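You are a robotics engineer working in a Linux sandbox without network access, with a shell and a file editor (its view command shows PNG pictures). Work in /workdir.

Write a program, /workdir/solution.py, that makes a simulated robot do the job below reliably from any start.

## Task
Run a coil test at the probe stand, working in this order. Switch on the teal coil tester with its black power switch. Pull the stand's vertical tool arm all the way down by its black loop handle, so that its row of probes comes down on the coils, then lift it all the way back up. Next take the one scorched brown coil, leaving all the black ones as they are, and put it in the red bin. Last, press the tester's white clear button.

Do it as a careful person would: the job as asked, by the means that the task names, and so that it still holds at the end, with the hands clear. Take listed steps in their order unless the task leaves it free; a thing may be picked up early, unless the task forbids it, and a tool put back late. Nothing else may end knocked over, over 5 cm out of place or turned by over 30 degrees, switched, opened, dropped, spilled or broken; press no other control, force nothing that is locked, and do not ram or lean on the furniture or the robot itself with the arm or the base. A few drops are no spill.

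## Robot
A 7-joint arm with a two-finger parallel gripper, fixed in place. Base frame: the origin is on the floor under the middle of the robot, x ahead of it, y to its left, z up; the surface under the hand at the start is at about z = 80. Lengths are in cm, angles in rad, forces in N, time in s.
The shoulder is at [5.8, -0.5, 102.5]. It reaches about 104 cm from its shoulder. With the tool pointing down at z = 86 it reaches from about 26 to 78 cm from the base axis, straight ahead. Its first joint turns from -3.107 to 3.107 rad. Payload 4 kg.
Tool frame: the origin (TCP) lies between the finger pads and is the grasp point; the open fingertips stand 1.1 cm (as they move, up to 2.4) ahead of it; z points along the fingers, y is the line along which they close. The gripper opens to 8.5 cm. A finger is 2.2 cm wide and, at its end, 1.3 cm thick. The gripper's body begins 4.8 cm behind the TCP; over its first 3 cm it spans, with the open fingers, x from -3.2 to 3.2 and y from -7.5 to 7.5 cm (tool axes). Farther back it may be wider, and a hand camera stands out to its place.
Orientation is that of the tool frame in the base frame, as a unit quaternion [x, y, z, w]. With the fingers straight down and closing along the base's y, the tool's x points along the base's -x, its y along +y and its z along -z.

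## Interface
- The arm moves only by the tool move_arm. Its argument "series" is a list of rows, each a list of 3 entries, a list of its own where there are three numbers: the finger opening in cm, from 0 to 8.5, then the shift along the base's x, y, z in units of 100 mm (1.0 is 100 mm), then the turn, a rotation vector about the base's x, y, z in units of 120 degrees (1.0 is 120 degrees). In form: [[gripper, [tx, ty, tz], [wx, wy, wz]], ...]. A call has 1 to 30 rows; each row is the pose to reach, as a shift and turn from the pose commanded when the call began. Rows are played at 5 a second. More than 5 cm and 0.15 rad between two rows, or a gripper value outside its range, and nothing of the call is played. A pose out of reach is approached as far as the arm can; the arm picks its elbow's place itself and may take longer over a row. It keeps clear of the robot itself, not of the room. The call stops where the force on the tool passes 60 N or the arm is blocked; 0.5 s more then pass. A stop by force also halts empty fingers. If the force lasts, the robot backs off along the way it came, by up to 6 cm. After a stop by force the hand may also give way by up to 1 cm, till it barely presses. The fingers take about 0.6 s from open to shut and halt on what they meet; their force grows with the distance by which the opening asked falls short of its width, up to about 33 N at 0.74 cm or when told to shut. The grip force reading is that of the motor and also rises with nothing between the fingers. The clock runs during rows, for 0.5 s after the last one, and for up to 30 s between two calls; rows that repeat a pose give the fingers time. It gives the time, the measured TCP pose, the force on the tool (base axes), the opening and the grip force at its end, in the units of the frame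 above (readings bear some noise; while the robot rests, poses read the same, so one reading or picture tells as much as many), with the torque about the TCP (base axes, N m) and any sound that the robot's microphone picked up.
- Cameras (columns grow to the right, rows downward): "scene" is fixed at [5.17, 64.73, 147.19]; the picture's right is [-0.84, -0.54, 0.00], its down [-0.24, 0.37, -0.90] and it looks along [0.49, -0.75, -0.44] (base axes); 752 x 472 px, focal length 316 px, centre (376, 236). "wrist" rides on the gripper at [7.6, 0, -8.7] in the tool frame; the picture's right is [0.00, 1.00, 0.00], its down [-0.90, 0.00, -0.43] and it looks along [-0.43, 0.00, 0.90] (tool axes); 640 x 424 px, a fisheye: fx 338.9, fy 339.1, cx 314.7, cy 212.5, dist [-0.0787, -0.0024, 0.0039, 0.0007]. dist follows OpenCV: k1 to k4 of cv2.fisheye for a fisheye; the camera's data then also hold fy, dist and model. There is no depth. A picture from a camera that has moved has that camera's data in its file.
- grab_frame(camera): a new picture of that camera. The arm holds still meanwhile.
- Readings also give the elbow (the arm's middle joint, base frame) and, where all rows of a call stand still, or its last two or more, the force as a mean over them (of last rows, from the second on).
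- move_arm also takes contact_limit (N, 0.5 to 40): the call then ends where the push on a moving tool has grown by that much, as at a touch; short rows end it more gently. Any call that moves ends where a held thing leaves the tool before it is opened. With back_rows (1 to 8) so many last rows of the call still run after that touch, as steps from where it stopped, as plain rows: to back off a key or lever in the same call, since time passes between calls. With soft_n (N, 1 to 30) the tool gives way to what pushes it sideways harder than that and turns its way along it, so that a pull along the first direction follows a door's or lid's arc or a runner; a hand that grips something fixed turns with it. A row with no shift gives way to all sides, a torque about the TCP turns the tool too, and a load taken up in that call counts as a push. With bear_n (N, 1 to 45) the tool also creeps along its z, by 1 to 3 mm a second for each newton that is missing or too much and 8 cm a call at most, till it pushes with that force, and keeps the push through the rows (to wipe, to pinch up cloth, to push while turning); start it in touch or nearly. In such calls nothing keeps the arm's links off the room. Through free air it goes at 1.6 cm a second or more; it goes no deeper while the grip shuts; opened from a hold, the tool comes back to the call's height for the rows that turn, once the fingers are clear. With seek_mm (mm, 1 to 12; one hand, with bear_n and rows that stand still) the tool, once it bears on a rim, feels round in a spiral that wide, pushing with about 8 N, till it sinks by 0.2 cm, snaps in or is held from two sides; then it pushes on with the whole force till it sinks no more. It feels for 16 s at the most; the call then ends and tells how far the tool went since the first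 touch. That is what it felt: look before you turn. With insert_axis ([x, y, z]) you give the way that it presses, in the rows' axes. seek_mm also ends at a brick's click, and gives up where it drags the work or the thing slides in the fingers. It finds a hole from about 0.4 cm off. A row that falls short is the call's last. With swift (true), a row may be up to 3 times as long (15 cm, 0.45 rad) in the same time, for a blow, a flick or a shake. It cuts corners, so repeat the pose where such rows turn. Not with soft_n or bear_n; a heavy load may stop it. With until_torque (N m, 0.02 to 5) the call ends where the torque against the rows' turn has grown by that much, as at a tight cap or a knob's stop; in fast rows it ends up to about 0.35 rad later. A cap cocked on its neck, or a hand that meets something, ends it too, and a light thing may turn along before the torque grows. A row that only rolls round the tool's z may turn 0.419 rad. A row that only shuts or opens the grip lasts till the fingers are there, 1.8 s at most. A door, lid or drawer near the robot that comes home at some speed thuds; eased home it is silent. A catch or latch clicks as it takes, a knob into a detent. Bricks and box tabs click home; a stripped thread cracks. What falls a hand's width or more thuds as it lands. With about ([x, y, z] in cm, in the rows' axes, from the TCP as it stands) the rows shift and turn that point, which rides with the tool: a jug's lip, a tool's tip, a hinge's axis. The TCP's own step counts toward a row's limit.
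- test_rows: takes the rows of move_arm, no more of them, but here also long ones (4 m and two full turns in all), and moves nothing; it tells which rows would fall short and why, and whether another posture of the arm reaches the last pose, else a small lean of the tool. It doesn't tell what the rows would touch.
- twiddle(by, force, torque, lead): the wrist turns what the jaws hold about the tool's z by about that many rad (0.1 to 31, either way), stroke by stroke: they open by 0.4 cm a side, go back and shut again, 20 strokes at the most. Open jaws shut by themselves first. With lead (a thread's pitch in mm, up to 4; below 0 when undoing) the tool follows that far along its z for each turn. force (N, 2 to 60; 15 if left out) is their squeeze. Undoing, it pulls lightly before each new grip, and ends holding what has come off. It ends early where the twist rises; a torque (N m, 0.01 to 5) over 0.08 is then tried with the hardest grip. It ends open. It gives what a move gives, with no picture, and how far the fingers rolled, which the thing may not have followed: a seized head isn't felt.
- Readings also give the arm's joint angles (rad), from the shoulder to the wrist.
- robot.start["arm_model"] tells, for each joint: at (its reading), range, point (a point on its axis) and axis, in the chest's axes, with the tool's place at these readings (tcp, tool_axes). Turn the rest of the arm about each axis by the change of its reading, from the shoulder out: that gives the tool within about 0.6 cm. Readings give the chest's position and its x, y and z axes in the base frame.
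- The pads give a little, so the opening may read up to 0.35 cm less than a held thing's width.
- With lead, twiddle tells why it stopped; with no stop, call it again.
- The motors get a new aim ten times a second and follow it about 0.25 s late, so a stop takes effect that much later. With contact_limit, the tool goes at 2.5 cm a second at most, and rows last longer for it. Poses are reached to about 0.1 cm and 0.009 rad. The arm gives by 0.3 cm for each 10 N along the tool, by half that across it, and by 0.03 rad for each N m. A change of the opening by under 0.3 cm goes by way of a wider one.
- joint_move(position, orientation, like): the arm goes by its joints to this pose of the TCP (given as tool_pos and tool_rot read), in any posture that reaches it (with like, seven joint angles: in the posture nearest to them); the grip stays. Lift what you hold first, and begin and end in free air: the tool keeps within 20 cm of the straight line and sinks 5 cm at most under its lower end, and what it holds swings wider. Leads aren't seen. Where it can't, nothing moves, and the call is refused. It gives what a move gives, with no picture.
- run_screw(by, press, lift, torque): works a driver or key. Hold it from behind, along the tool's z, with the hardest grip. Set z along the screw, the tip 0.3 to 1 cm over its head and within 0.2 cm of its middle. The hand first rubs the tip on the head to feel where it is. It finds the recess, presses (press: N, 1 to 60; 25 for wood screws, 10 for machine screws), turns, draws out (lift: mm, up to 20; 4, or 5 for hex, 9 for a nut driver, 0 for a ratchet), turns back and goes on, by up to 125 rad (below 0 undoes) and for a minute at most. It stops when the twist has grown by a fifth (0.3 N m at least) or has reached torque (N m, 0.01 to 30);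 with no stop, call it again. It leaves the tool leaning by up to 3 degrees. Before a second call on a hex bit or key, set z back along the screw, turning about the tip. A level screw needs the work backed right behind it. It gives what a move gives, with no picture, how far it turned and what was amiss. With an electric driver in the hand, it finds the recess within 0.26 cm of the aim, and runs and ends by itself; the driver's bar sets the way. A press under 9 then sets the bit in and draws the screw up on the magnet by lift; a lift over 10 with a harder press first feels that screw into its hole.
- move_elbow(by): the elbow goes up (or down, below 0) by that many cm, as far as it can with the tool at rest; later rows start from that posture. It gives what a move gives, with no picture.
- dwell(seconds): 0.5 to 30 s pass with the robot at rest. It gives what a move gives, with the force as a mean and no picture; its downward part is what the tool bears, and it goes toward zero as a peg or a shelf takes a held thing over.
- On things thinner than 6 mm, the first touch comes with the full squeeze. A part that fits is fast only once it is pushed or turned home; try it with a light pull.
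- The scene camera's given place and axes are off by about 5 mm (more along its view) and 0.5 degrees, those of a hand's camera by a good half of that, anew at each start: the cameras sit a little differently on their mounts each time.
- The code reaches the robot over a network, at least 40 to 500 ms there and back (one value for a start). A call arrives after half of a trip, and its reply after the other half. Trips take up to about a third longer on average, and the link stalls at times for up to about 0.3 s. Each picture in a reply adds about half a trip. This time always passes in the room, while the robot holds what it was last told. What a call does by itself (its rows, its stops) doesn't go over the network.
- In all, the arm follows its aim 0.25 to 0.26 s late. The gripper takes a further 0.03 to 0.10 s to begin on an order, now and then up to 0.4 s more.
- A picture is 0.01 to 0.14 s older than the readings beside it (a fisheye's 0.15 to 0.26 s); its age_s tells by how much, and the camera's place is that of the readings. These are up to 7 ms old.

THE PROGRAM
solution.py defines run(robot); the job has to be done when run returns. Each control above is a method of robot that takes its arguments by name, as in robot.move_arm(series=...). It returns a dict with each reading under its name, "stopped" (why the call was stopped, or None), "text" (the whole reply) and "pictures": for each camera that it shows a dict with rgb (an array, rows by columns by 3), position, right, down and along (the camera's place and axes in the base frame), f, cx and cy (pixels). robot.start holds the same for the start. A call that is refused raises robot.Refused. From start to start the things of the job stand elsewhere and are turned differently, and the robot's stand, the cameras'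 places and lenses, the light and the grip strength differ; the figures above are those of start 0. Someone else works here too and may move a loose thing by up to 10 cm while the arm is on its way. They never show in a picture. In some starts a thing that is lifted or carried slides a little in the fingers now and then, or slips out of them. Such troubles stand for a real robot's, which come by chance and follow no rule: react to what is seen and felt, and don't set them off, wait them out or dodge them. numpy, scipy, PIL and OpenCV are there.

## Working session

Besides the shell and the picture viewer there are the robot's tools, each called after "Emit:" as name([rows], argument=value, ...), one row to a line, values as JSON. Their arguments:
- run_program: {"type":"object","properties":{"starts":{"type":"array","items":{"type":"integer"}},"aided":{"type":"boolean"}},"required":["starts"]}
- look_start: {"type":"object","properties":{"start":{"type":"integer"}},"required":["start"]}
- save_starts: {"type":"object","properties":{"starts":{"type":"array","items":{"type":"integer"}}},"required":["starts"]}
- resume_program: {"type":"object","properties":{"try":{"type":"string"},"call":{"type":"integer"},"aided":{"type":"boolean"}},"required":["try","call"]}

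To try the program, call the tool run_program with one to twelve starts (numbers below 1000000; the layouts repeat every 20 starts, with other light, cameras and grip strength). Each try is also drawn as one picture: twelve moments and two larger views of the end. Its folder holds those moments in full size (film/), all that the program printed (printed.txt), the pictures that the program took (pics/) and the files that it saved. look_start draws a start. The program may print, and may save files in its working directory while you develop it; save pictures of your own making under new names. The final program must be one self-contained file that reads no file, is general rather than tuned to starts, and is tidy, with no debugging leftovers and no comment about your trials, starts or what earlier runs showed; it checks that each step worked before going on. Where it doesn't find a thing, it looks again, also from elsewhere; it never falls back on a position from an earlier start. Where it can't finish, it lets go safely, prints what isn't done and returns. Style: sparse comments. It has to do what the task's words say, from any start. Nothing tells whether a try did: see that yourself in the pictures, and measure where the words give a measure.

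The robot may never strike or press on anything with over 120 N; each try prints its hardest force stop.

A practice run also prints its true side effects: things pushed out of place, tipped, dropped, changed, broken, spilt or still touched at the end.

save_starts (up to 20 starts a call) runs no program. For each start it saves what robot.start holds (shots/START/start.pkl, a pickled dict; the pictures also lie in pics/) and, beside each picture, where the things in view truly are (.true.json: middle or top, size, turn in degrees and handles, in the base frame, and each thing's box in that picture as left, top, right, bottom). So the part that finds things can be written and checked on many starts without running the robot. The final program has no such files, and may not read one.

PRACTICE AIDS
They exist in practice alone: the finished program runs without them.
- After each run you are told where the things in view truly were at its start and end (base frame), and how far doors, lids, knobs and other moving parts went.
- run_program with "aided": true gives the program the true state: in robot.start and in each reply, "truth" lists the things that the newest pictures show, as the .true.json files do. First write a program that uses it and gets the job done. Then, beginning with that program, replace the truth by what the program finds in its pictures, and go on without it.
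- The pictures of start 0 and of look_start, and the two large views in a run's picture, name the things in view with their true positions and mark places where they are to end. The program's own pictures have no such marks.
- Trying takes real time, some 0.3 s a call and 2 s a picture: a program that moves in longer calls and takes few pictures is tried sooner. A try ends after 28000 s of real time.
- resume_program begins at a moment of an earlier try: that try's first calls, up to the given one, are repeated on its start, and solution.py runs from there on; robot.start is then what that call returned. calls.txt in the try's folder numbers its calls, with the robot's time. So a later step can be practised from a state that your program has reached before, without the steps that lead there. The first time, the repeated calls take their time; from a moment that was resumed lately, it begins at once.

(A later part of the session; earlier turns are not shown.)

Emit:
run_program(starts=[0,2,3,7,9,10,11,12,14,15,18,19])

```text
start 0: the program ran to its end; ended at 167 s after 96 calls; force stops 0; side effects: none; picture: runs/006_start0/film.png
truly, at the start (base frame, cm): tester power switch middle [61.2, 16.5, 88.1], turned to 0.0 degrees (shut 0.0, open 90.0); vertical tool arm middle [67.8, -17.9, 119.8], slid to 0.0 (shut 0.0, open 11.4); coil part middle [67.8, -24.9, 94.2], turned -90.0 degrees; reject bin middle [33.9, -50.0, 82.5], turned 78.0 degrees; tester clear button middle [61.2, 7.5, 87.1], slid to -0.0 (shut 0.0, open 0.4)
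truly, at the end (base frame, cm): tester power switch middle [61.2, 16.5, 88.1], turned to 90.0 degrees (shut 0.0, open 90.0); vertical tool arm middle [67.8, -17.9, 119.8], slid to 0.0 (shut 0.0, open 11.4); coil part middle [33.2, -50.8, 81.1], turned -127.0 degrees; reject bin middle [33.9, -50.0, 82.5], turned 78.0 degrees; tester clear button middle [61.2, 7.5, 87.1], slid to -0.0 (shut 0.0, open 0.4); fourth test probe middle [68.4, -12.7, 108.0], slid to -0.0 (shut 0.0, open 0.6); fifth test probe middle [68.4, -16.9, 108.0], slid to -0.0 (shut 0.0, open 0.6); sixth test probe middle [68.4, -18.8, 108.0], slid to -0.0 (shut 0.0, open 0.6)
truly, parts that move: tester power switch turns from 0 (shut) to 90 (open) degrees: 0 at the start, 0 to 90 on the way, 90 at the end; vertical tool arm slides from 0 (shut) to 114 (open) mm: 0 at the start, 0 to 114 on the way, 0 at the end; tester clear button slides from 0 (shut) to 4 (open) mm: -0 at the start, -0 to 4 on the way, -0 at the end; first test probe slides from 0 (shut) to 6 (open) mm: -0 at the start, -0 to -0 on the way, -0 at the end; second test probe slides from 0 (shut) to 6 (open) mm: -0 at the start, -0 to 3 on the way, -0 at the end; third test probe slides from 0 (shut) to 6 (open) mm: -0 at the start, -0 to 3.7 on the way, -0 at the end; infeed speed switch turns from 0 (shut) to 90 (open) degrees: 0 at the start, 0 to 0 on the way, 0 at the end; infeed stop button slides from 0 (shut) to 4 (open) mm: -0 at the start, -0 to -0 on the way, -0 at the end
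 80.06], 135.9), 1.61) [0.1s]
    choose [  0.    -0.   -41.91] [0.0s]
    plan_release ([  0.    -0.   -41.91], [ 32.55 -53.46  88.06]) [0.0s]
78 t136.9 move_arm 4 [32.59, -53.61, 96.12] [ -0.  -0. -42.] F [-0.38, -0.5, -0.71] Tz -0.01 w 0.61 q [1.83, -0.78, 2.77, 1.01, 0.27, 1.39, -2.9] 
79 picture wrist
    find_bin (Frame([ 33.86 -49.96  80.06], 168.0), 0.41) [0.1s]
80 t141.3 move_arm 9 [32.45, -53.47, 87.88] [ -0.  -0. -42.] F [-0.1, -0.1, -0.7] Tz -0.03 w 0.61 q [1.82, -0.84, 2.77, 1.17, 0.31, 1.18, -2.93] 
81 picture wrist
    find_bin (Frame([ 33.53 -49.08  80.06], 0.7), 1.06) [0.1s]
82 t143.3 move_arm 4 [32.45, -53.47, 87.9] [ -0.  -0. -42.] F [-0.1, -0.24, 0.17] Tz -0.01 w 2.61 q [1.82, -0.84, 2.77, 1.17, 0.31, 1.18, -2.93] 
83 t144.8 move_arm 4 [32.44, -53.35, 96.01] [ -0.  -0. -43.] F [0.6, 0.0, -0.1] Tz 0.0 w 2.61 q [1.82, -0.77, 2.76, 1.03, 0.28, 1.38, -2.9] 
    choose [  0.    -0.   -40.32] [0.0s]
84 t146.3 move_arm 4 [34.0, -49.44, 101.85] [ -0.  -0. -41.] F [-0.3, 0.63, 0.5] Tz -0.01 w 2.61 q [1.85, -0.68, 2.71, 1.03, 0.27, 1.48, -2.93] 
85 picture wrist
    find_bin (Frame([ 33.87 -49.99  80.06], 167.3), 0.35) [0.1s]
    bin_holds_coil True [0.0s]
86 t150.9 move_arm 18 [55.06, 7.51, 104.25] [24.  5. 36.] F [0.3, 0.7, 0.3] Tz -0.01 w 8.51 q [2.47, -0.25, 2.2, 1.8, 0.3, 0.78, -2.89] 
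87 picture wrist
88 t153.4 move_arm 4 [61.15, 7.53, 95.14] [ 5.  0. 33.] F [0.0, 0.1, -0.8] Tz -0.03 w 0.0 q [2.84, -0.69, 2.4, 1.36, 0.51, 1.19, -3.04] 
89 t155.7 move_arm 4 [61.1, 7.48, 91.04] [ 0. -1. 33.] F [-0.1, 0.4, -0.2] Tz 0.03 w 0.0 q [2.88, -0.78, 2.45, 1.32, 0.51, 1.22, -3.03] 
90 t158.3 move_arm 10 [61.22, 7.5, 89.72] [ 0. -1. 33.] F [1.32, 0.46, 2.87] Tz 0.0 w 0.0 q [2.88, -0.8, 2.46, 1.34, 0.52, 1.18, -3.04]  heard: click
91 t159.6 move_arm 3 [61.24, 7.5, 89.59] [ 1. -1. 33.] F [1.52, 0.17, 3.3] Tz 0.0 w 0.0 q [2.88, -0.8, 2.46, 1.34, 0.52, 1.18, -3.04] 
92 t160.9 move_arm 3 [61.24, 7.5, 89.56] [ 1. -1. 33.] F [-0.1, -0.05, 8.33] Tz -0.01 w 0.0 q [2.88, -0.8, 2.46, 1.34, 0.52, 1.18, -3.05] 
93 t162.2 move_arm 3 [60.97, 7.41, 92.03] [ 0. -1. 33.] F [0.1, 0.4, -1.2] Tz -0.03 w 0.0 q [2.88, -0.77, 2.44, 1.31, 0.51, 1.24, -3.03] 
94 t164.1 move_arm 6 [55.1, 7.3, 104.12] [24.  4. 36.] F [-0.43, 0.29, 0.34] Tz -0.03 w 8.51 q [2.47, -0.24, 2.22, 1.8, 0.3, 0.77, -2.88] 
95 picture wrist
96 t167.0 move_arm 10 [37.17, 4.71, 126.67] [15.  1. 34.] F [-0.73, 0.16, 0.93] Tz 0.0 w 8.51 q [2.18, 0.25, 2.47, 1.32, -0.25, 1.76, -2.35] 
The coil test is done.
END

start 2: the program ran to its end; ended at 141 s after 86 calls; force stops 0; side effects: none; picture: runs/006_start2/film.png
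truly, at the start (base frame, cm): tester power switch middle [58.5, -42.2, 88.1], turned to 0.0 degrees (shut 0.0, open 90.0); vertical tool arm middle [38.9, -71.2, 119.8], slid to 0.0 (shut 0.0, open 11.4); coil part middle [33.9, -76.2, 94.2], turned -135.0 degrees; reject bin middle [17.3, -62.2, 82.5], turned 48.0 degrees; tester clear button middle [52.1, -48.6, 87.1], slid to -0.0 (shut 0.0, open 0.4)
truly, at the end (base frame, cm): tester power switch middle [58.5, -42.2, 88.1], turned to 90.0 degrees (shut 0.0, open 90.0); vertical tool arm middle [38.9, -71.2, 119.8], slid to 0.0 (shut 0.0, open 11.4); coil part middle [17.6, -63.8, 81.1], turned -152.0 degrees; reject bin middle [17.3, -62.2, 82.5], turned 48.0 degrees; tester clear button middle [52.1, -48.6, 87.1], slid to -0.0 (shut 0.0, open 0.4)
truly, parts that move: tester power switch turns from 0 (shut) to 90 (open) degrees: 0 at the start, 0 to 90 on the way, 90 at the end; vertical tool arm slides from 0 (shut) to 114 (open) mm: 0 at the start, 0 to 114 on the way, 0 at the end; tester clear button slides from 0 (shut) to 4 (open) mm: -0 at the start, -0 to 4 on the way, -0 at the end; third test probe slides from 0 (shut) to 6 (open) mm: -0 at the start, -0 to 3.7 on the way, -0 at the end; fifth test probe slides from 0 (shut) to 6 (open) mm: -0 at the start, -0 to 3.8 on the way, -0 at the end; sixth test probe slides from 0 (shut) to 6 (open) mm: -0 at the start, -0 to 3.8 on the way, -0 at the end; second test probe slides from 0 (shut) to 6 (open) mm: -0 at the start, -0 to 3 on the way, -0 at the end; fourth test probe slides from 0 (shut) to 6 (open) mm: -0 at the start, -0 to 3.9 on the way, -0 at the end
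 plan_release ([  0.    -0.   -59.48], [ 16.21 -64.39  88.01]) [0.0s]
68 t116.1 move_arm 4 [16.18, -64.46, 96.05] [ -0.  -0. -60.] F [-0.14, -0.2, -0.41] Tz 0.0 w 0.66 q [-1.18, 0.99, 0.83, 0.68, -0.66, 1.64, -2.52] 
69 picture wrist
    find_bin (Frame([ 17.34 -62.03  80.01], 140.1), 0.61) [0.1s]
70 t120.3 move_arm 9 [16.12, -64.37, 88.02] [ -0.  -0. -60.] F [0.8, 0.1, 0.9] Tz -0.01 w 0.66 q [-1.14, 1.04, 0.81, 0.87, -0.68, 1.44, -2.46] 
71 picture wrist
    find_bin (Frame([ 17.35 -61.99  80.01], 140.1), 1.26) [0.1s]
72 t122.0 move_arm 4 [16.14, -64.37, 88.01] [ -0.  -0. -60.] F [0.28, 0.05, 0.02] Tz 0.01 w 2.68 q [-1.14, 1.04, 0.81, 0.87, -0.68, 1.44, -2.46] 
73 t123.3 move_arm 4 [16.14, -64.35, 96.21] [ -0.  -0. -60.] F [0.1, 0.6, 0.7] Tz -0.02 w 2.68 q [-1.18, 0.98, 0.82, 0.69, -0.65, 1.63, -2.52] 
    choose [  0.93  -4.91 -59.3 ] [0.0s]
74 t124.8 move_arm 4 [17.32, -60.53, 101.6] [  1.  -5. -60.] F [-0.13, 0.22, 0.24] Tz -0.01 w 2.68 q [-1.03, 0.8, 0.89, 0.94, -0.62, 1.53, -2.47] 
75 picture wrist
    find_bin (Frame([ 17.28 -62.08  80.01], 138.2), 0.23) [0.0s]
    bin_holds_coil True [0.0s]
76 t127.9 move_arm 12 [48.5, -42.53, 104.19] [ 18. -17. -18.] F [0.52, 0.22, -0.07] Tz 0.01 w 8.54 q [-0.3, 0.48, 0.77, 1.46, -0.52, 0.93, -2.28] 
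77 picture wrist
78 t129.3 move_arm 4 [52.16, -48.57, 95.1] [  3.  -4. -22.] F [-0.1, -0.6, 1.5] Tz -0.06 w 0.01 q [-0.58, 0.95, 0.71, 0.78, -0.57, 1.47, -2.46] 
79 t130.7 move_arm 4 [52.1, -48.51, 91.04] [ -0.  -0. -22.] F [-0.6, -0.1, -0.3] Tz 0.0 w 0.01 q [-0.61, 1.04, 0.69, 0.69, -0.58, 1.53, -2.49] 
80 t133.3 move_arm 10 [52.21, -48.51, 89.7] [  0.  -0. -22.] F [-0.33, 0.71, 2.87] Tz 0.01 w 0.01 q [-0.61, 1.05, 0.69, 0.71, -0.58, 1.5, -2.48]  heard: click
81 t134.4 move_arm 3 [52.2, -48.51, 89.56] [  0.  -0. -22.] F [-0.37, 0.39, 3.18] Tz 0.01 w 0.01 q [-0.61, 1.05, 0.69, 0.71, -0.58, 1.5, -2.48] 
82 t135.6 move_arm 3 [52.2, -48.51, 89.55] [  0.  -1. -22.] F [-1.16, 0.92, 6.01] Tz -0.04 w 0.01 q [-0.61, 1.05, 0.69, 0.72, -0.58, 1.5, -2.48] 
83 t136.8 move_arm 3 [52.1, -48.57, 92.15] [  0.  -1. -22.] F [-0.4, 0.1, 0.3] Tz 0.0 w 0.01 q [-0.62, 1.04, 0.69, 0.66, -0.58, 1.56, -2.5] 
84 t138.6 move_arm 6 [48.48, -42.76, 104.17] [ 18. -17. -18.] F [-0.72, 0.45, 0.39] Tz 0.01 w 8.53 q [-0.31, 0.48, 0.77, 1.46, -0.52, 0.93, -2.28] 
85 picture wrist
86 t141.4 move_arm 11 [28.06, -24.74, 127.1] [ 11. -10. -23.] F [-0.92, 0.91, 0.42] Tz -0.05 w 8.53 q [0.05, -0.16, 0.73, 1.27, 0.12, 1.72, -2.82] 
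The coil test is done.
END

start 3: the program ran to its end; ended at 147 s after 87 calls; force stops 0; side effects: none; picture: runs/006_start3/film.png
truly, at the start (base frame, cm): tester power switch middle [71.2, 16.5, 88.1], turned to 0.0 degrees (shut 0.0, open 90.0); vertical tool arm middle [77.8, -17.9, 119.8], slid to 0.0 (shut 0.0, open 11.4); coil part middle [77.8, -24.9, 94.2], turned -90.0 degrees; reject bin middle [43.9, -58.3, 82.5], turned -91.0 degrees; tester clear button middle [71.2, 7.5, 87.1], slid to -0.0 (shut 0.0, open 0.4)
truly, at the end (base frame, cm): tester power switch middle [71.2, 16.5, 88.1], turned to 90.0 degrees (shut 0.0, open 90.0); vertical tool arm middle [77.8, -17.9, 119.8], slid to 0.0 (shut 0.0, open 11.4); coil part middle [44.7, -58.6, 81.1], turned -115.0 degrees; reject bin middle [43.9, -58.3, 82.5], turned -91.0 degrees; tester clear button middle [71.2, 7.5, 87.1], slid to -0.0 (shut 0.0, open 0.4)
truly, parts that move: tester power switch turns from 0 (shut) to 90 (open) degrees: 0 at the start, 0 to 90 on the way, 90 at the end; vertical tool arm slides from 0 (shut) to 114 (open) mm: 0 at the start, 0 to 114 on the way, 0 at the end; tester clear button slides from 0 (shut) to 4 (open) mm: -0 at the start, -0 to 4 on the way, -0 at the end; first test probe slides from 0 (shut) to 6 (open) mm: -0 at the start, -0 to -0 on the way, -0 at the end; second test probe slides from 0 (shut) to 6 (open) mm: -0 at the start, -0 to 3 on the way, -0 at the end; third test probe slides from 0 (shut) to 6 (open) mm: -0 at the start, -0 to 3.7 on the way, -0 at the end; fourth test probe slides from 0 (shut) to 6 (open) mm: -0 at the start, -0 to 3.9 on the way, -0 at the end; infeed speed switch turns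 from 0 (shut) to 90 (open) degrees: 0 at the start, 0 to 0 on the way, 0 at the end
0) [0.1s]
    choose [  5.42  -8.4  -37.15] [0.1s]
    plan_release ([  5.42  -8.4  -37.15], [ 42.68 -60.27  88.25]) [0.1s]
69 t120.4 move_arm 4 [42.78, -59.97, 96.01] [  5.  -9. -38.] F [0.56, -0.35, 0.05] Tz -0.01 w 0.64 q [-0.8, 0.97, 0.74, 0.71, -0.63, 1.43, -2.54] 
70 picture wrist
    find_bin (Frame([ 43.77 -58.34  79.95], 178.7), 0.32) [0.1s]
71 t124.5 move_arm 9 [42.66, -60.26, 88.24] [  5.  -9. -38.] F [0.6, 0.9, -0.9] Tz 0.03 w 0.64 q [-0.78, 1.02, 0.72, 0.87, -0.65, 1.24, -2.48] 
72 picture wrist
    find_bin (Frame([ 43.41 -57.57  79.95], 10.4), 0.97) [0.1s]
73 t126.2 move_arm 4 [42.65, -60.28, 88.26] [  5.  -9. -38.] F [-0.09, 0.18, 0.03] Tz 0.0 w 2.68 q [-0.78, 1.02, 0.72, 0.87, -0.65, 1.24, -2.48] 
74 t127.6 move_arm 4 [42.52, -60.2, 96.2] [  5.  -9. -38.] F [0.3, -0.4, -0.2] Tz 0.02 w 2.68 q [-0.81, 0.97, 0.73, 0.7, -0.62, 1.44, -2.54] 
    choose [  5.51  -8.34 -36.55] [0.1s]
75 t129.1 move_arm 4 [41.98, -54.94, 101.56] [  5.  -9. -37.] F [-0.1, 0.8, -0.06] Tz 0.02 w 2.68 q [-0.71, 0.82, 0.76, 0.86, -0.56, 1.45, -2.53] 
76 picture wrist
    find_bin (Frame([ 43.58 -58.13  79.95], 178.8), 0.32) [0.1s]
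    bin_holds_coil True [0.0s]
77 t133.6 move_arm 19 [64.93, 7.79, 104.41] [25.  4. 34.] F [0.21, 0.34, 0.0] Tz 0.02 w 8.51 q [0.45, 0.41, 0.48, 1.48, -0.3, 0.87, -2.44] 
78 picture wrist
79 t135.0 move_arm 4 [70.96, 7.59, 95.15] [ 5.  0. 31.] F [0.4, -0.2, 0.1] Tz 0.01 w 0.01 q [0.3, 0.86, 0.47, 0.88, -0.36, 1.38, -2.53] 
80 t136.6 move_arm 4 [71.06, 7.56, 90.9] [ 0. -0. 31.] F [-0.2, 0.3, -0.4] Tz 0.02 w 0.01 q [0.27, 0.97, 0.45, 0.78, -0.37, 1.44, -2.54] 
81 t139.1 move_arm 10 [71.06, 7.51, 89.6] [ 0. -0. 31.] F [-1.3, -0.42, 3.57] Tz -0.01 w 0.01 q [0.27, 0.98, 0.45, 0.81, -0.37, 1.41, -2.54]  heard: click
82 t140.3 move_arm 3 [71.09, 7.51, 89.58] [ 0. -0. 31.] F [-2.86, 0.24, 5.97] Tz -0.02 w 0.01 q [0.27, 0.98, 0.45, 0.81, -0.37, 1.41, -2.54] 
83 t141.4 move_arm 3 [71.09, 7.51, 89.58] [ 0. -0. 31.] F [-2.72, -0.63, 7.43] Tz 0.01 w 0.01 q [0.27, 0.98, 0.45, 0.81, -0.37, 1.41, -2.54] 
84 t142.6 move_arm 3 [71.11, 7.63, 92.03] [ 0. -0. 31.] F [0.2, 0.5, 0.6] Tz 0.0 w 0.01 q [0.26, 0.97, 0.46, 0.75, -0.37, 1.48, -2.55] 
85 t144.4 move_arm 6 [64.9, 7.42, 104.02] [25.  4. 34.] F [-0.32, -0.13, 0.12] Tz -0.01 w 8.53 q [0.44, 0.41, 0.49, 1.49, -0.32, 0.86, -2.42] 
86 picture wrist
87 t147.4 move_arm 11 [37.76, 4.2, 127.0] [15.  1. 33.] F [-1.03, -0.09, 0.39] Tz 0.02 w 8.5 q [0.66, -0.14, 0.4, 1.28, 0.1, 1.72, -2.79] 
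The coil test is done.
END

start 7: the program ran to its end; ended at 136 s after 82 calls; force stops 0; side effects: none; picture: runs/006_start7/film.png
truly, at the start (base frame, cm): tester power switch middle [51.4, -35.1, 88.1], turned to 0.0 degrees (shut 0.0, open 90.0); vertical tool arm middle [31.8, -64.1, 119.8], slid to 0.0 (shut 0.0, open 11.4); coil part middle [26.8, -69.1, 94.2], turned -135.0 degrees; reject bin middle [27.2, -35.6, 82.5], turned 114.0 degrees; tester clear button middle [45.1, -41.5, 87.1], slid to -0.0 (shut 0.0, open 0.4); second test probe middle [40.2, -56.6, 108.0], slid to -0.0 (shut 0.0, open 0.6); third test probe middle [37.2, -59.5, 108.0], slid to -0.0 (shut 0.0, open 0.6); fourth test probe middle [35.9, -60.9, 108.0], slid to -0.0 (shut 0.0, open 0.6); fifth test probe middle [32.9, -63.8, 108.0], slid to -0.0 (shut 0.0, open 0.6); sixth test probe middle [31.5, -65.2, 108.0], slid to -0.0 (shut 0.0, open 0.6); seventh test probe middle [28.6, -68.1, 108.0], slid to -0.0 (shut 0.0, open 0.6); eighth test probe middle [27.2, -69.5, 108.0], slid to -0.0 (shut 0.0, open 0.6); ninth test probe middle [24.3, -72.4, 108.0], slid to -0.0 (shut 0.0, open 0.6)
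truly, at the end (base frame, cm): tester power switch middle [51.4, -35.1, 88.1], turned to 90.0 degrees (shut 0.0, open 90.0); vertical tool arm middle [31.8, -64.1, 119.8], slid to -0.0 (shut 0.0, open 11.4); coil part middle [27.4, -35.7, 81.1], turned -133.0 degrees; reject bin middle [27.2, -35.6, 82.5], turned 114.0 degrees; tester clear button middle [45.1, -41.5, 87.1], slid to -0.0 (shut 0.0, open 0.4); fifth test probe middle [32.9, -63.8, 108.0], slid to -0.0 (shut 0.0, open 0.6); sixth test probe middle [31.5, -65.2, 108.0], slid to -0.0 (shut 0.0, open 0.6)
truly, parts that move: tester power switch turns from 0 (shut) to 90 (open) degrees: 0 at the start, 0 to 90 on the way, 90 at the end; vertical tool arm slides from 0 (shut) to 114 (open) mm: 0 at the start, 0 to 114 on the way, -0 at the end; tester clear button slides from 0 (shut) to 4 (open) mm: -0 at the start, -0 to 4 on the way, -0 at the end; second test probe slides from 0 (shut) to 6 (open) mm: -0 at the start, -0 to 3 on the way, -0 at the end; third test probe slides from 0 (shut) to 6 (open) mm: -0 at the start, -0 to 3.7 on the way, -0 at the end; fourth test probe slides from 0 (shut) to 6 (open) mm: -0 at the start, -0 to 3.9 on the way, -0 at the end; fifth test probe slides from 0 (shut) to 6 (open) mm: -0 at the start, -0 to 3.8 on the way, -0 at the end; sixth test probe slides from 0 (shut) to 6 (open) mm: -0 at the start, -0 to 3.8 on the way, -0 at the end
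.0s]
    plan_release ([  0.    -0.   -38.47], [ 26.86 -37.63  88.01]) [0.0s]
64 t111.6 move_arm 4 [26.75, -37.67, 96.05] [ -0.  -1. -39.] F [-0.11, -0.14, -0.85] Tz 0.01 w 0.64 q [-0.27, 0.61, 1.27, 1.72, -0.61, 1.26, -2.14] 
65 picture wrist
    find_bin (Frame([ 27.27 -35.5   80.01], 24.6), 0.31) [0.1s]
66 t115.8 move_arm 9 [26.8, -37.61, 88.04] [ -0.  -1. -39.] F [-0.3, -0.3, -0.3] Tz 0.01 w 0.64 q [-0.34, 0.72, 1.16, 1.85, -0.74, 1.08, -2.04] 
67 picture wrist
    find_bin (Frame([ 27.13 -35.32  80.01], 26.1), 0.53) [0.1s]
68 t117.6 move_arm 4 [26.8, -37.61, 88.03] [ -0.  -1. -39.] F [0.08, -0.14, -0.1] Tz 0.01 w 2.67 q [-0.34, 0.72, 1.16, 1.85, -0.74, 1.08, -2.04] 
69 t119.1 move_arm 4 [26.76, -37.59, 96.1] [ -0.  -1. -39.] F [-0.4, -0.4, 1.0] Tz 0.02 w 2.67 q [-0.27, 0.61, 1.26, 1.72, -0.6, 1.26, -2.15] 
    choose [  0.    -0.   -38.37] [0.0s]
70 t120.5 move_arm 4 [27.61, -35.85, 101.66] [ -0.  -1. -39.] F [0.38, 0.45, 0.51] Tz -0.07 w 2.67 q [-0.17, 0.54, 1.35, 1.64, -0.52, 1.39, -2.24] 
71 picture wrist
    find_bin (Frame([ 27.32 -35.44  80.01], 24.3), 0.31) [0.1s]
    bin_holds_coil True [0.0s]
72 t123.2 move_arm 9 [41.34, -35.64, 104.08] [ 18. -17. -17.] F [0.41, -0.03, -0.38] Tz 0.01 w 8.52 q [0.17, 0.37, 1.32, 1.79, -0.64, 0.9, -2.07] 
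73 picture wrist
74 t124.6 move_arm 4 [45.03, -41.5, 94.95] [  3.  -4. -21.] F [0.2, -1.3, 0.4] Tz 0.0 w 0.02 q [-0.28, 0.81, 1.08, 1.31, -0.73, 1.34, -2.19] 
75 t126.0 move_arm 4 [45.08, -41.53, 90.97] [ -0.  -1. -21.] F [0.1, 0.0, -0.1] Tz 0.01 w 0.02 q [-0.33, 0.9, 1.04, 1.26, -0.74, 1.37, -2.2] 
76 t128.5 move_arm 10 [45.04, -41.51, 89.63] [ -0.  -1. -21.] F [-0.49, 0.22, 3.01] Tz 0.02 w 0.02 q [-0.33, 0.91, 1.03, 1.29, -0.75, 1.34, -2.19]  heard: click
77 t129.7 move_arm 3 [45.04, -41.5, 89.59] [ -0.  -1. -21.] F [-0.77, 0.25, 5.13] Tz 0.01 w 0.02 q [-0.33, 0.91, 1.03, 1.29, -0.76, 1.34, -2.19] 
78 t130.8 move_arm 3 [45.04, -41.5, 89.58] [ -0.  -1. -21.] F [-1.46, 1.75, 9.26] Tz 0.03 w 0.02 q [-0.33, 0.91, 1.03, 1.29, -0.76, 1.34, -2.19] 
79 t132.0 move_arm 3 [45.02, -41.5, 92.07] [ -0.  -1. -21.] F [0.2, 0.1, 0.3] Tz -0.01 w 0.02 q [-0.32, 0.89, 1.06, 1.25, -0.74, 1.4, -2.2] 
80 t133.8 move_arm 6 [41.49, -35.67, 104.16] [ 18. -17. -17.] F [-0.6, -0.01, 0.5] Tz 0.0 w 8.5 q [0.17, 0.37, 1.31, 1.79, -0.63, 0.9, -2.08] 
81 picture wrist
82 t136.4 move_arm 10 [28.38, -24.57, 127.05] [ 11. -10. -22.] F [-0.77, 0.86, 0.66] Tz 0.01 w 8.5 q [0.89, 0.27, 2.28, 1.27, -0.36, 1.81, -2.27] 
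The coil test is done.
END

start 9: the program ran to its end; ended at 175 s after 101 calls; force stops 0; side effects: none; picture: runs/006_start9/film.png
truly, at the start (base frame, cm): tester power switch middle [62.0, -38.7, 88.1], turned to 0.0 degrees (shut 0.0, open 90.0); vertical tool arm middle [42.4, -67.7, 119.8], slid to 0.0 (shut 0.0, open 11.4); coil part middle [37.4, -72.6, 94.2], turned -135.0 degrees; reject bin middle [16.6, -62.8, 82.5], turned -64.0 degrees; tester clear button middle [55.7, -45.0, 87.1], slid to -0.0 (shut 0.0, open 0.4)
truly, at the end (base frame, cm): tester power switch middle [62.0, -38.7, 88.1], turned to 90.0 degrees (shut 0.0, open 90.0); vertical tool arm middle [42.4, -67.7, 119.8], slid to -0.0 (shut 0.0, open 11.4); coil part middle [15.9, -63.2, 81.1], turned -164.0 degrees; reject bin middle [16.6, -62.7, 82.5], turned -64.0 degrees; tester clear button middle [55.7, -45.0, 87.1], slid to -0.0 (shut 0.0, open 0.4); coil part middle [18.4, -80.3, 94.1], turned -135.0 degrees; coil part middle [14.0, -84.6, 94.1], turned -136.0 degrees; coil part middle [33.5, -77.3, 94.1], turned -135.0 degrees; coil part middle [24.5, -86.7, 94.1], turned -136.0 degrees; coil part middle [42.1, -68.7, 94.1], turned -135.0 degrees; coil part middle [36.6, -80.4, 94.1], turned -135.0 degrees; coil part middle [40.9, -76.1, 94.1], turned -135.0 degrees; coil part middle [46.4, -64.4, 94.1], turned -135.0 degrees; coil part middle [45.3, -71.9, 94.1], turned -136.0 degrees; coil part middle [39.8, -83.6, 94.1], turned -135.0 degrees; coil part middle [5.3, -93.1, 94.1], turned -136.0 degrees
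truly, parts that move: tester power switch turns from 0 (shut) to 90 (open) degrees: 0 at the start, 0 to 90 on the way, 90 at the end; vertical tool arm slides from 0 (shut) to 114 (open) mm: 0 at the start, 0 to 114 on the way, -0 at the end; tester clear button slides from 0 (shut) to 4 (open) mm: -0 at the start, -0 to -0 on the way, -0 at the end; second test probe slides from 0 (shut) to 6 (open) mm: -0 at the start, -0 to 3 on the way, -0 at the end; third test probe slides from 0 (shut) to 6 (open) mm: -0 at the start, -0 to 3.7 on the way, -0 at the end; fourth test probe slides from 0 (shut) to 6 (open) mm: -0 at the start, -0 to 3.9 on the way, -0 at the end; infeed speed switch turns from 0 (shut) to 90 (open) degrees: 0 at the start, 0 to 0 on the way, 0 at the end; infeed stop button slides from 0 (shut) to 4 (open) mm: -0 at the start, -0 to -0 on the way, -0 at the end
5, -2.46] 
87 picture wrist
    find_bin (Frame([ 18.88 -64.09  80.01], 4.2), 2.34) [0.2s]
88 t150.4 move_arm 4 [15.52, -64.44, 96.3] [  0.  -5. -60.] F [-0.2, 0.0, 0.2] Tz 0.03 w 0.65 q [-1.16, 0.88, 0.71, 0.87, -0.55, 1.44, -2.51] 
    choose [  1.02  -4.89 -58.18] [0.1s]
89 t152.0 move_arm 4 [19.0, -62.79, 101.61] [  0.  -5. -59.] F [0.16, 0.2, 0.15] Tz 0.03 w 0.65 q [-1.12, 0.84, 0.72, 0.79, -0.52, 1.55, -2.56] 
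90 picture wrist
    find_bin (Frame([ 16.53 -62.68  80.01], 25.8), 0.32) [0.1s]
    choose [  0.87  -4.92 -59.99] [0.1s]
91 t153.5 move_arm 3 [16.67, -61.37, 101.54] [  0.  -5. -60.] F [-0.47, 0.48, -0.22] Tz 0.01 w 0.65 q [-1.11, 0.79, 0.74, 0.9, -0.5, 1.5, -2.53] 
92 picture wrist
    find_bin (Frame([ 16.51 -62.69  80.01], 25.1), 0.29) [0.1s]
    choose [  0.87  -4.92 -60.01] [0.0s]
    plan_release ([  0.87  -4.92 -60.01], [ 15.46 -64.63  88.18]) [0.0s]
93 t155.3 move_arm 4 [15.51, -64.67, 96.09] [  0.  -5. -60.] F [0.24, -0.59, -0.74] Tz 0.0 w 0.65 q [-1.16, 0.89, 0.71, 0.87, -0.55, 1.44, -2.51] 
94 picture wrist
    find_bin (Frame([ 16.59 -62.78  80.01], 24.5), 0.29) [0.1s]
95 t159.7 move_arm 9 [15.57, -64.62, 88.13] [  0.  -5. -60.] F [-0.5, 0.1, -0.2] Tz 0.0 w 0.65 q [-1.14, 0.95, 0.69, 1.02, -0.58, 1.25, -2.46] 
96 picture wrist
    find_bin (Frame([ 18.66 -63.91  80.01], 5.1), 2.25) [0.2s]
97 t161.6 move_arm 4 [15.47, -64.77, 96.16] [  0.  -5. -60.] F [0.1, -0.9, -0.8] Tz 0.03 w 0.65 q [-1.17, 0.89, 0.71, 0.86, -0.55, 1.44, -2.51] 
Stopped: the red bin did not stay in place. Not done: put the scorched coil in the bin; press the clear button; withdraw the hand.
98 t162.9 move_arm 3 [14.71, -63.76, 102.04] [  2. -20. -61.] F [-0.5, 0.2, -1.0] Tz -0.02 w 0.65 q [-1.04, 0.65, 0.75, 1.22, -0.54, 1.1, -2.41] 
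99 t169.3 move_arm 19 [14.79, -63.85, 88.97] [  2. -20. -61.] F [0.6, 0.2, 0.0] Tz 0.01 w 0.7 q [-1.06, 0.77, 0.66, 1.44, -0.67, 0.78, -2.28] STOP stopped in row 15: the force on the tool changed by as much as was asked; the commanded pose now lies on the row's line, as far along as the tool got stopped in row 15: the force on the tool changed by as much as was asked; the commanded pose now lies on the row's line, as far along as the tool got
100 t170.9 move_arm 4 [14.78, -63.86, 88.97] [  2. -20. -61.] F [0.11, 0.0, 0.05] Tz -0.02 w 2.18 q [-1.06, 0.77, 0.66, 1.44, -0.67, 0.78, -2.28] 
101 t174.8 move_arm 9 [14.36, -61.09, 96.5] [  2. -20. -61.] F [-1.7, -0.5, 0.1] Tz -0.01 w 2.18 q [-1.0, 0.63, 0.75, 1.45, -0.58, 0.91, -2.34] 
END

start 10: the program ran to its end; ended at 153 s after 85 calls; force stops 0; side effects: none; picture: runs/006_start10/film.png
truly, at the start (base frame, cm): tester power switch middle [51.4, -42.2, 88.1], turned to 0.0 degrees (shut 0.0, open 90.0); vertical tool arm middle [31.8, -71.2, 119.8], slid to 0.0 (shut 0.0, open 11.4); coil part middle [26.8, -76.2, 94.2], turned -135.0 degrees; reject bin middle [8.3, -58.9, 82.5], turned 131.0 degrees; tester clear button middle [45.1, -48.6, 87.1], slid to -0.0 (shut 0.0, open 0.4)
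truly, at the end (base frame, cm): tester power switch middle [51.4, -42.2, 88.1], turned to 90.0 degrees (shut 0.0, open 90.0); vertical tool arm middle [31.8, -71.2, 119.8], slid to 0.0 (shut 0.0, open 11.4); coil part middle [9.2, -60.2, 81.1], turned -151.0 degrees; reject bin middle [8.3, -58.9, 82.5], turned 131.0 degrees; tester clear button middle [45.1, -48.6, 87.1], slid to -0.0 (shut 0.0, open 0.4)
truly, parts that move: tester power switch turns from 0 (shut) to 90 (open) degrees: 0 at the start, 0 to 90 on the way, 90 at the end; vertical tool arm slides from 0 (shut) to 114 (open) mm: 0 at the start, 0 to 114 on the way, 0 at the end; tester clear button slides from 0 (shut) to 4 (open) mm: -0 at the start, -0 to 4 on the way, -0 at the end; first test probe slides from 0 (shut) to 6 (open) mm: -0 at the start, -0 to -0 on the way, -0 at the end; second test probe slides from 0 (shut) to 6 (open) mm: -0 at the start, -0 to 3 on the way, -0 at the end; third test probe slides from 0 (shut) to 6 (open) mm: -0 at the start, -0 to 3.7 on the way, -0 at the end; fourth test probe slides from 0 (shut) to 6 (open) mm: -0 at the start, -0 to 3.9 on the way, -0 at the end; fifth test probe slides from 0 (shut) to 6 (open) mm: -0 at the start, -0 to 3.8 on the way, -0 at the end
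  -0.   -67.63] [0.0s]
    plan_release ([  0.    -0.   -67.63], [  6.83 -60.94  88.08]) [0.0s]
67 t124.8 move_arm 4 [6.81, -60.88, 96.27] [ -0.   0. -68.] F [-0.72, -0.44, -0.46] Tz 0.0 w 0.69 q [-1.21, 0.89, 0.9, 0.96, -0.64, 1.54, -2.43] 
68 picture wrist
    find_bin (Frame([  8.27 -58.83  80.08], 41.1), 0.29) [0.1s]
69 t129.3 move_arm 9 [6.85, -60.81, 87.97] [ -0.   0. -68.] F [0.1, -0.5, 0.8] Tz 0.02 w 0.65 q [-1.19, 0.96, 0.86, 1.12, -0.68, 1.35, -2.38] 
70 picture wrist
    find_bin (Frame([  8.19 -58.6   80.08], 38.9), 0.60) [0.1s]
71 t131.4 move_arm 4 [6.84, -60.81, 88.01] [ -0.   0. -68.] F [0.06, 0.0, -0.04] Tz -0.01 w 2.7 q [-1.19, 0.96, 0.86, 1.11, -0.68, 1.35, -2.38] 
72 t132.9 move_arm 4 [6.93, -60.8, 96.03] [ -0.   0. -68.] F [1.1, 0.3, -0.3] Tz 0.01 w 2.7 q [-1.21, 0.88, 0.89, 0.97, -0.64, 1.52, -2.43] 
    choose [  0.    -0.   -67.54] [0.0s]
73 t134.5 move_arm 4 [8.53, -59.21, 101.67] [ -0.   0. -68.] F [0.42, 0.32, 0.24] Tz 0.01 w 2.7 q [-1.18, 0.82, 0.91, 0.91, -0.6, 1.64, -2.48] 
74 picture wrist
    find_bin (Frame([  8.27 -58.81  80.08], 41.3), 0.29) [0.0s]
    bin_holds_coil True [0.0s]
75 t137.9 move_arm 12 [41.9, -41.88, 104.21] [ 17. -18. -22.] F [0.22, -0.05, 0.11] Tz -0.01 w 8.55 q [-0.3, 0.36, 0.8, 1.62, -0.44, 0.87, -2.29] 
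76 picture wrist
77 t140.0 move_arm 4 [45.14, -48.48, 95.16] [  3.  -4. -26.] F [-0.8, -0.7, 0.2] Tz 0.0 w 0.0 q [-0.58, 0.83, 0.73, 1.05, -0.54, 1.35, -2.4] 
78 t141.5 move_arm 4 [45.04, -48.47, 91.08] [ -0.  -0. -26.] F [0.3, -0.3, -0.5] Tz -0.01 w 0.0 q [-0.61, 0.92, 0.71, 0.99, -0.55, 1.4, -2.41] 
79 t144.2 move_arm 10 [45.07, -48.43, 89.71] [  0.  -0. -26.] F [0.43, 0.83, 2.94] Tz 0.02 w 0.0 q [-0.61, 0.93, 0.7, 1.02, -0.55, 1.36, -2.4]  heard: click
80 t145.5 move_arm 3 [45.05, -48.44, 89.59] [  0.  -0. -26.] F [0.56, 1.15, 3.71] Tz 0.0 w 0.0 q [-0.61, 0.93, 0.7, 1.02, -0.56, 1.36, -2.4] 
81 t146.8 move_arm 3 [45.05, -48.43, 89.58] [ -0.  -0. -26.] F [-0.87, 1.35, 6.43] Tz 0.0 w 0.0 q [-0.61, 0.93, 0.7, 1.02, -0.56, 1.36, -2.4] 
82 t148.1 move_arm 3 [44.98, -48.44, 92.11] [ -0.  -0. -26.] F [-0.6, 0.7, -0.2] Tz 0.0 w 0.0 q [-0.61, 0.91, 0.71, 0.98, -0.54, 1.42, -2.41] 
83 t150.0 move_arm 6 [41.87, -41.49, 104.36] [ 17. -18. -22.] F [-0.49, 0.24, 0.61] Tz -0.01 w 8.5 q [-0.28, 0.35, 0.82, 1.64, -0.44, 0.86, -2.3] 
84 picture wrist
85 t153.1 move_arm 10 [26.46, -26.4, 126.95] [ 10. -11. -27.] F [-0.6, 0.58, 0.52] Tz 0.04 w 8.5 q [0.0, -0.15, 0.75, 1.26, 0.12, 1.72, -2.82] 
The coil test is done.
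END

start 11: the program ran to its end; ended at 163 s after 86 calls; force stops 0; side effects: none; picture: runs/006_start11/film.png
truly, at the start (base frame, cm): tester power switch middle [66.2, 6.5, 88.1], turned to 0.0 degrees (shut 0.0, open 90.0); vertical tool arm middle [72.8, -27.9, 119.8], slid to 0.0 (shut 0.0, open 11.4); coil part middle [72.8, -34.9, 94.2], turned -90.0 degrees; reject bin middle [36.6, -64.1, 82.5], turned -152.0 degrees; tester clear button middle [66.2, -2.5, 87.1], slid to -0.0 (shut 0.0, open 0.4)
truly, at the end (base frame, cm): tester power switch middle [66.2, 6.5, 88.1], turned to 90.0 degrees (shut 0.0, open 90.0); vertical tool arm middle [72.8, -27.9, 119.8], slid to 0.0 (shut 0.0, open 11.4); coil part middle [36.9, -65.3, 81.1], turned -145.0 degrees; reject bin middle [36.6, -64.1, 82.5], turned -152.0 degrees; tester clear button middle [66.2, -2.5, 87.1], slid to -0.0 (shut 0.0, open 0.4)
truly, parts that move: tester power switch turns from 0 (shut) to 90 (open) degrees: 0 at the start, 0 to 90 on the way, 90 at the end; vertical tool arm slides from 0 (shut) to 114 (open) mm: 0 at the start, 0 to 114 on the way, 0 at the end; tester clear button slides from 0 (shut) to 4 (open) mm: -0 at the start, -0 to 4 on the way, -0 at the end; infeed speed switch turns from 0 (shut) to 90 (open) degrees: 0 at the start, 0 to 0 on the way, 0 at the end; third test probe slides from 0 (shut) to 6 (open) mm: -0 at the start, -0 to 3.7 on the way, -0 at the end; fourth test probe slides from 0 (shut) to 6 (open) mm: -0 at the start, -0 to 3.9 on the way, -0 at the end; fifth test probe slides from 0 (shut) to 6 (open) mm: -0 at the start, -0 to 3.8 on the way, -0 at the end; infeed stop button slides from 0 (shut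) to 4 (open) mm: -0 at the start, -0 to -0 on the way, -0 at the end
0.1s]
    choose [  6.31 -13.61 -45.12] [0.2s]
    plan_release ([  6.31 -13.61 -45.12], [ 35.44 -65.47  88.42]) [0.2s]
68 t133.5 move_arm 4 [35.4, -65.42, 96.27] [  6. -14. -46.] F [0.02, -0.98, -0.58] Tz 0.03 w 0.63 q [-0.77, 1.11, 1.42, 0.82, -1.24, 1.53, -2.35] 
69 picture wrist
    find_bin (Frame([ 36.43 -64.04  80.02], 118.2), 0.31) [0.1s]
70 t138.0 move_arm 9 [35.42, -65.42, 88.41] [  6. -14. -46.] F [-0.1, 0.0, 0.5] Tz 0.03 w 0.63 q [-0.72, 1.2, 1.38, 0.97, -1.29, 1.4, -2.26] 
71 picture wrist
    find_bin (Frame([ 36.34 -63.94  80.02], 119.0), 0.36) [0.1s]
72 t140.0 move_arm 4 [35.41, -65.42, 88.41] [  6. -14. -46.] F [0.0, 0.22, 0.0] Tz 0.02 w 2.59 q [-0.72, 1.2, 1.38, 0.97, -1.29, 1.4, -2.26] 
73 t141.5 move_arm 4 [35.28, -65.49, 96.51] [  6. -14. -46.] F [0.6, -0.7, -0.5] Tz 0.04 w 2.59 q [-0.77, 1.11, 1.42, 0.81, -1.24, 1.54, -2.36] 
    choose [  4.22  -9.07 -45.04] [0.1s]
74 t143.1 move_arm 4 [35.23, -61.22, 101.53] [  4.  -9. -46.] F [-0.04, 0.35, 0.3] Tz -0.01 w 2.59 q [-0.76, 1.04, 1.46, 0.74, -1.18, 1.71, -2.42] 
75 picture wrist
    find_bin (Frame([ 36.44 -64.01  80.02], 118.3), 0.30) [0.1s]
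    bin_holds_coil True [0.0s]
76 t148.0 move_arm 19 [59.28, -0.68, 104.3] [25. -0. 26.] F [0.18, 0.33, -0.07] Tz -0.04 w 8.52 q [0.9, 0.82, 1.78, 1.69, -1.14, 1.37, -1.77] 
77 picture wrist
78 t149.9 move_arm 4 [66.19, -2.53, 94.94] [ 5. -1. 22.] F [0.0, 0.5, -1.0] Tz 0.0 w 0.0 q [0.51, 1.06, 1.49, 1.18, -1.12, 1.62, -2.09] 
79 t151.4 move_arm 4 [66.24, -2.57, 90.86] [ 0. -0. 22.] F [-0.1, 0.2, 0.0] Tz 0.01 w 0.0 q [0.47, 1.14, 1.46, 1.11, -1.13, 1.66, -2.12] 
80 t154.1 move_arm 10 [66.15, -2.56, 89.65] [ 0. -1. 22.] F [1.06, -1.24, 3.05] Tz 0.02 w 0.0 q [0.47, 1.15, 1.45, 1.14, -1.13, 1.63, -2.11]  heard: click
81 t155.3 move_arm 3 [66.17, -2.59, 89.56] [ 0. -1. 22.] F [-0.64, -0.12, 5.31] Tz -0.01 w 0.0 q [0.47, 1.15, 1.44, 1.14, -1.13, 1.63, -2.11] 
82 t156.6 move_arm 3 [66.17, -2.59, 89.56] [ 0. -1. 22.] F [-1.07, 0.09, 7.19] Tz -0.03 w 0.0 q [0.47, 1.15, 1.44, 1.14, -1.13, 1.63, -2.11] 
83 t157.9 move_arm 3 [66.12, -2.57, 92.06] [ 0. -1. 22.] F [-0.2, -0.3, -0.7] Tz 0.01 w 0.0 q [0.46, 1.12, 1.45, 1.1, -1.1, 1.66, -2.13] 
84 t159.8 move_arm 6 [59.44, -0.7, 104.2] [25.  0. 26.] F [0.02, 0.22, 0.61] Tz 0.0 w 8.56 q [0.9, 0.81, 1.77, 1.7, -1.14, 1.36, -1.77] 
85 picture wrist
86 t162.8 move_arm 10 [37.59, -0.36, 127.12] [15. -1. 23.] F [-0.76, -0.38, 0.4] Tz -0.01 w 8.56 q [1.49, 0.42, 2.36, 1.3, -0.52, 1.91, -2.08] 
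The coil test is done.
END

start 12: the program ran to its end; ended at 156 s after 89 calls; force stops 0; side effects: none; picture: runs/006_start12/film.png
truly, at the start (base frame, cm): tester power switch middle [47.9, -38.7, 88.1], turned to 0.0 degrees (shut 0.0, open 90.0); vertical tool arm middle [28.2, -67.7, 119.8], slid to 0.0 (shut 0.0, open 11.4); coil part middle [23.2, -72.6, 94.2], turned -135.0 degrees; reject bin middle [8.9, -40.6, 82.5], turned -144.0 degrees; tester clear button middle [41.5, -45.0, 87.1], slid to -0.0 (shut 0.0, open 0.4); third test probe middle [33.7, -63.0, 108.0], slid to -0.0 (shut 0.0, open 0.6); fourth test probe middle [32.3, -64.4, 108.0], slid to -0.0 (shut 0.0, open 0.6); fifth test probe middle [29.4, -67.3, 108.0], slid to -0.0 (shut 0.0, open 0.6); sixth test probe middle [28.0, -68.7, 108.0], slid to -0.0 (shut 0.0, open 0.6); seventh test probe middle [25.1, -71.7, 108.0], slid to -0.0 (shut 0.0, open 0.6); eighth test probe middle [23.7, -73.0, 108.0], slid to -0.0 (shut 0.0, open 0.6)
truly, at the end (base frame, cm): tester power switch middle [47.9, -38.7, 88.1], turned to 90.0 degrees (shut 0.0, open 90.0); vertical tool arm middle [28.2, -67.7, 119.8], slid to -0.0 (shut 0.0, open 11.4); coil part middle [8.1, -42.8, 81.1], turned -150.0 degrees; reject bin middle [8.9, -40.6, 82.5], turned -144.0 degrees; tester clear button middle [41.5, -45.0, 87.1], slid to -0.0 (shut 0.0, open 0.4); coil part middle [32.3, -64.4, 94.1], turned -135.0 degrees; coil part middle [28.0, -68.7, 94.1], turned -135.0 degrees; coil part middle [36.7, -60.1, 94.1], turned -135.0 degrees; coil part middle [19.4, -77.3, 94.1], turned -135.0 degrees; coil part middle [35.5, -67.5, 94.1], turned -135.0 degrees; coil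 part middle [31.1, -71.9, 94.1], turned -136.0 degrees; coil part middle [39.8, -63.2, 94.1], turned -135.0 degrees; coil part middle [4.3, -80.3, 94.1], turned -135.0 degrees; coil part middle [26.8, -76.1, 94.1], turned -135.0 degrees; test tray middle [32.5, -73.5, 86.0], turned -135.0 degrees; coil part middle [22.5, -80.4, 94.1], turned -135.0 degrees
truly, parts that move: tester power switch turns from 0 (shut) to 90 (open) degrees: 0 at the start, 0 to 90 on the way, 90 at the end; vertical tool arm slides from 0 (shut) to 114 (open) mm: 0 at the start, 0 to 114 on the way, -0 at the end; tester clear button slides from 0 (shut) to 4 (open) mm: -0 at the start, -0 to -0 on the way, -0 at the end; third test probe slides from 0 (shut) to 6 (open) mm: -0 at the start, -0 to 3.7 on the way, -0 at the end; fourth test probe slides from 0 (shut) to 6 (open) mm: -0 at the start, -0 to 3.9 on the way, -0 at the end; fifth test probe slides from 0 (shut) to 6 (open) mm: -0 at the start, -0 to 3.8 on the way, -0 at the end; sixth test probe slides from 0 (shut) to 6 (open) mm: -0 at the start, -0 to 3.8 on the way, -0 at the end; seventh test probe slides from 0 (shut) to 6 (open) mm: -0 at the start, -0 to -0 on the way, -0 at the end
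]
    choose [  0.   -0.  -67.5] [0.0s]
76 t134.4 move_arm 3 [7.52, -41.1, 101.82] [ -1.   0. -68.] F [-0.18, -0.29, 0.02] Tz 0.01 w 0.63 q [-0.77, 0.4, 1.09, 1.65, -0.36, 1.32, -2.41] 
77 picture wrist
    find_bin (Frame([  7.14 -40.34  80.15], 95.5), 1.67) [0.1s]
    choose [  0.    -0.   -67.67] [0.0s]
    plan_release ([  0.    -0.   -67.67], [  5.86 -42.48  88.15]) [0.0s]
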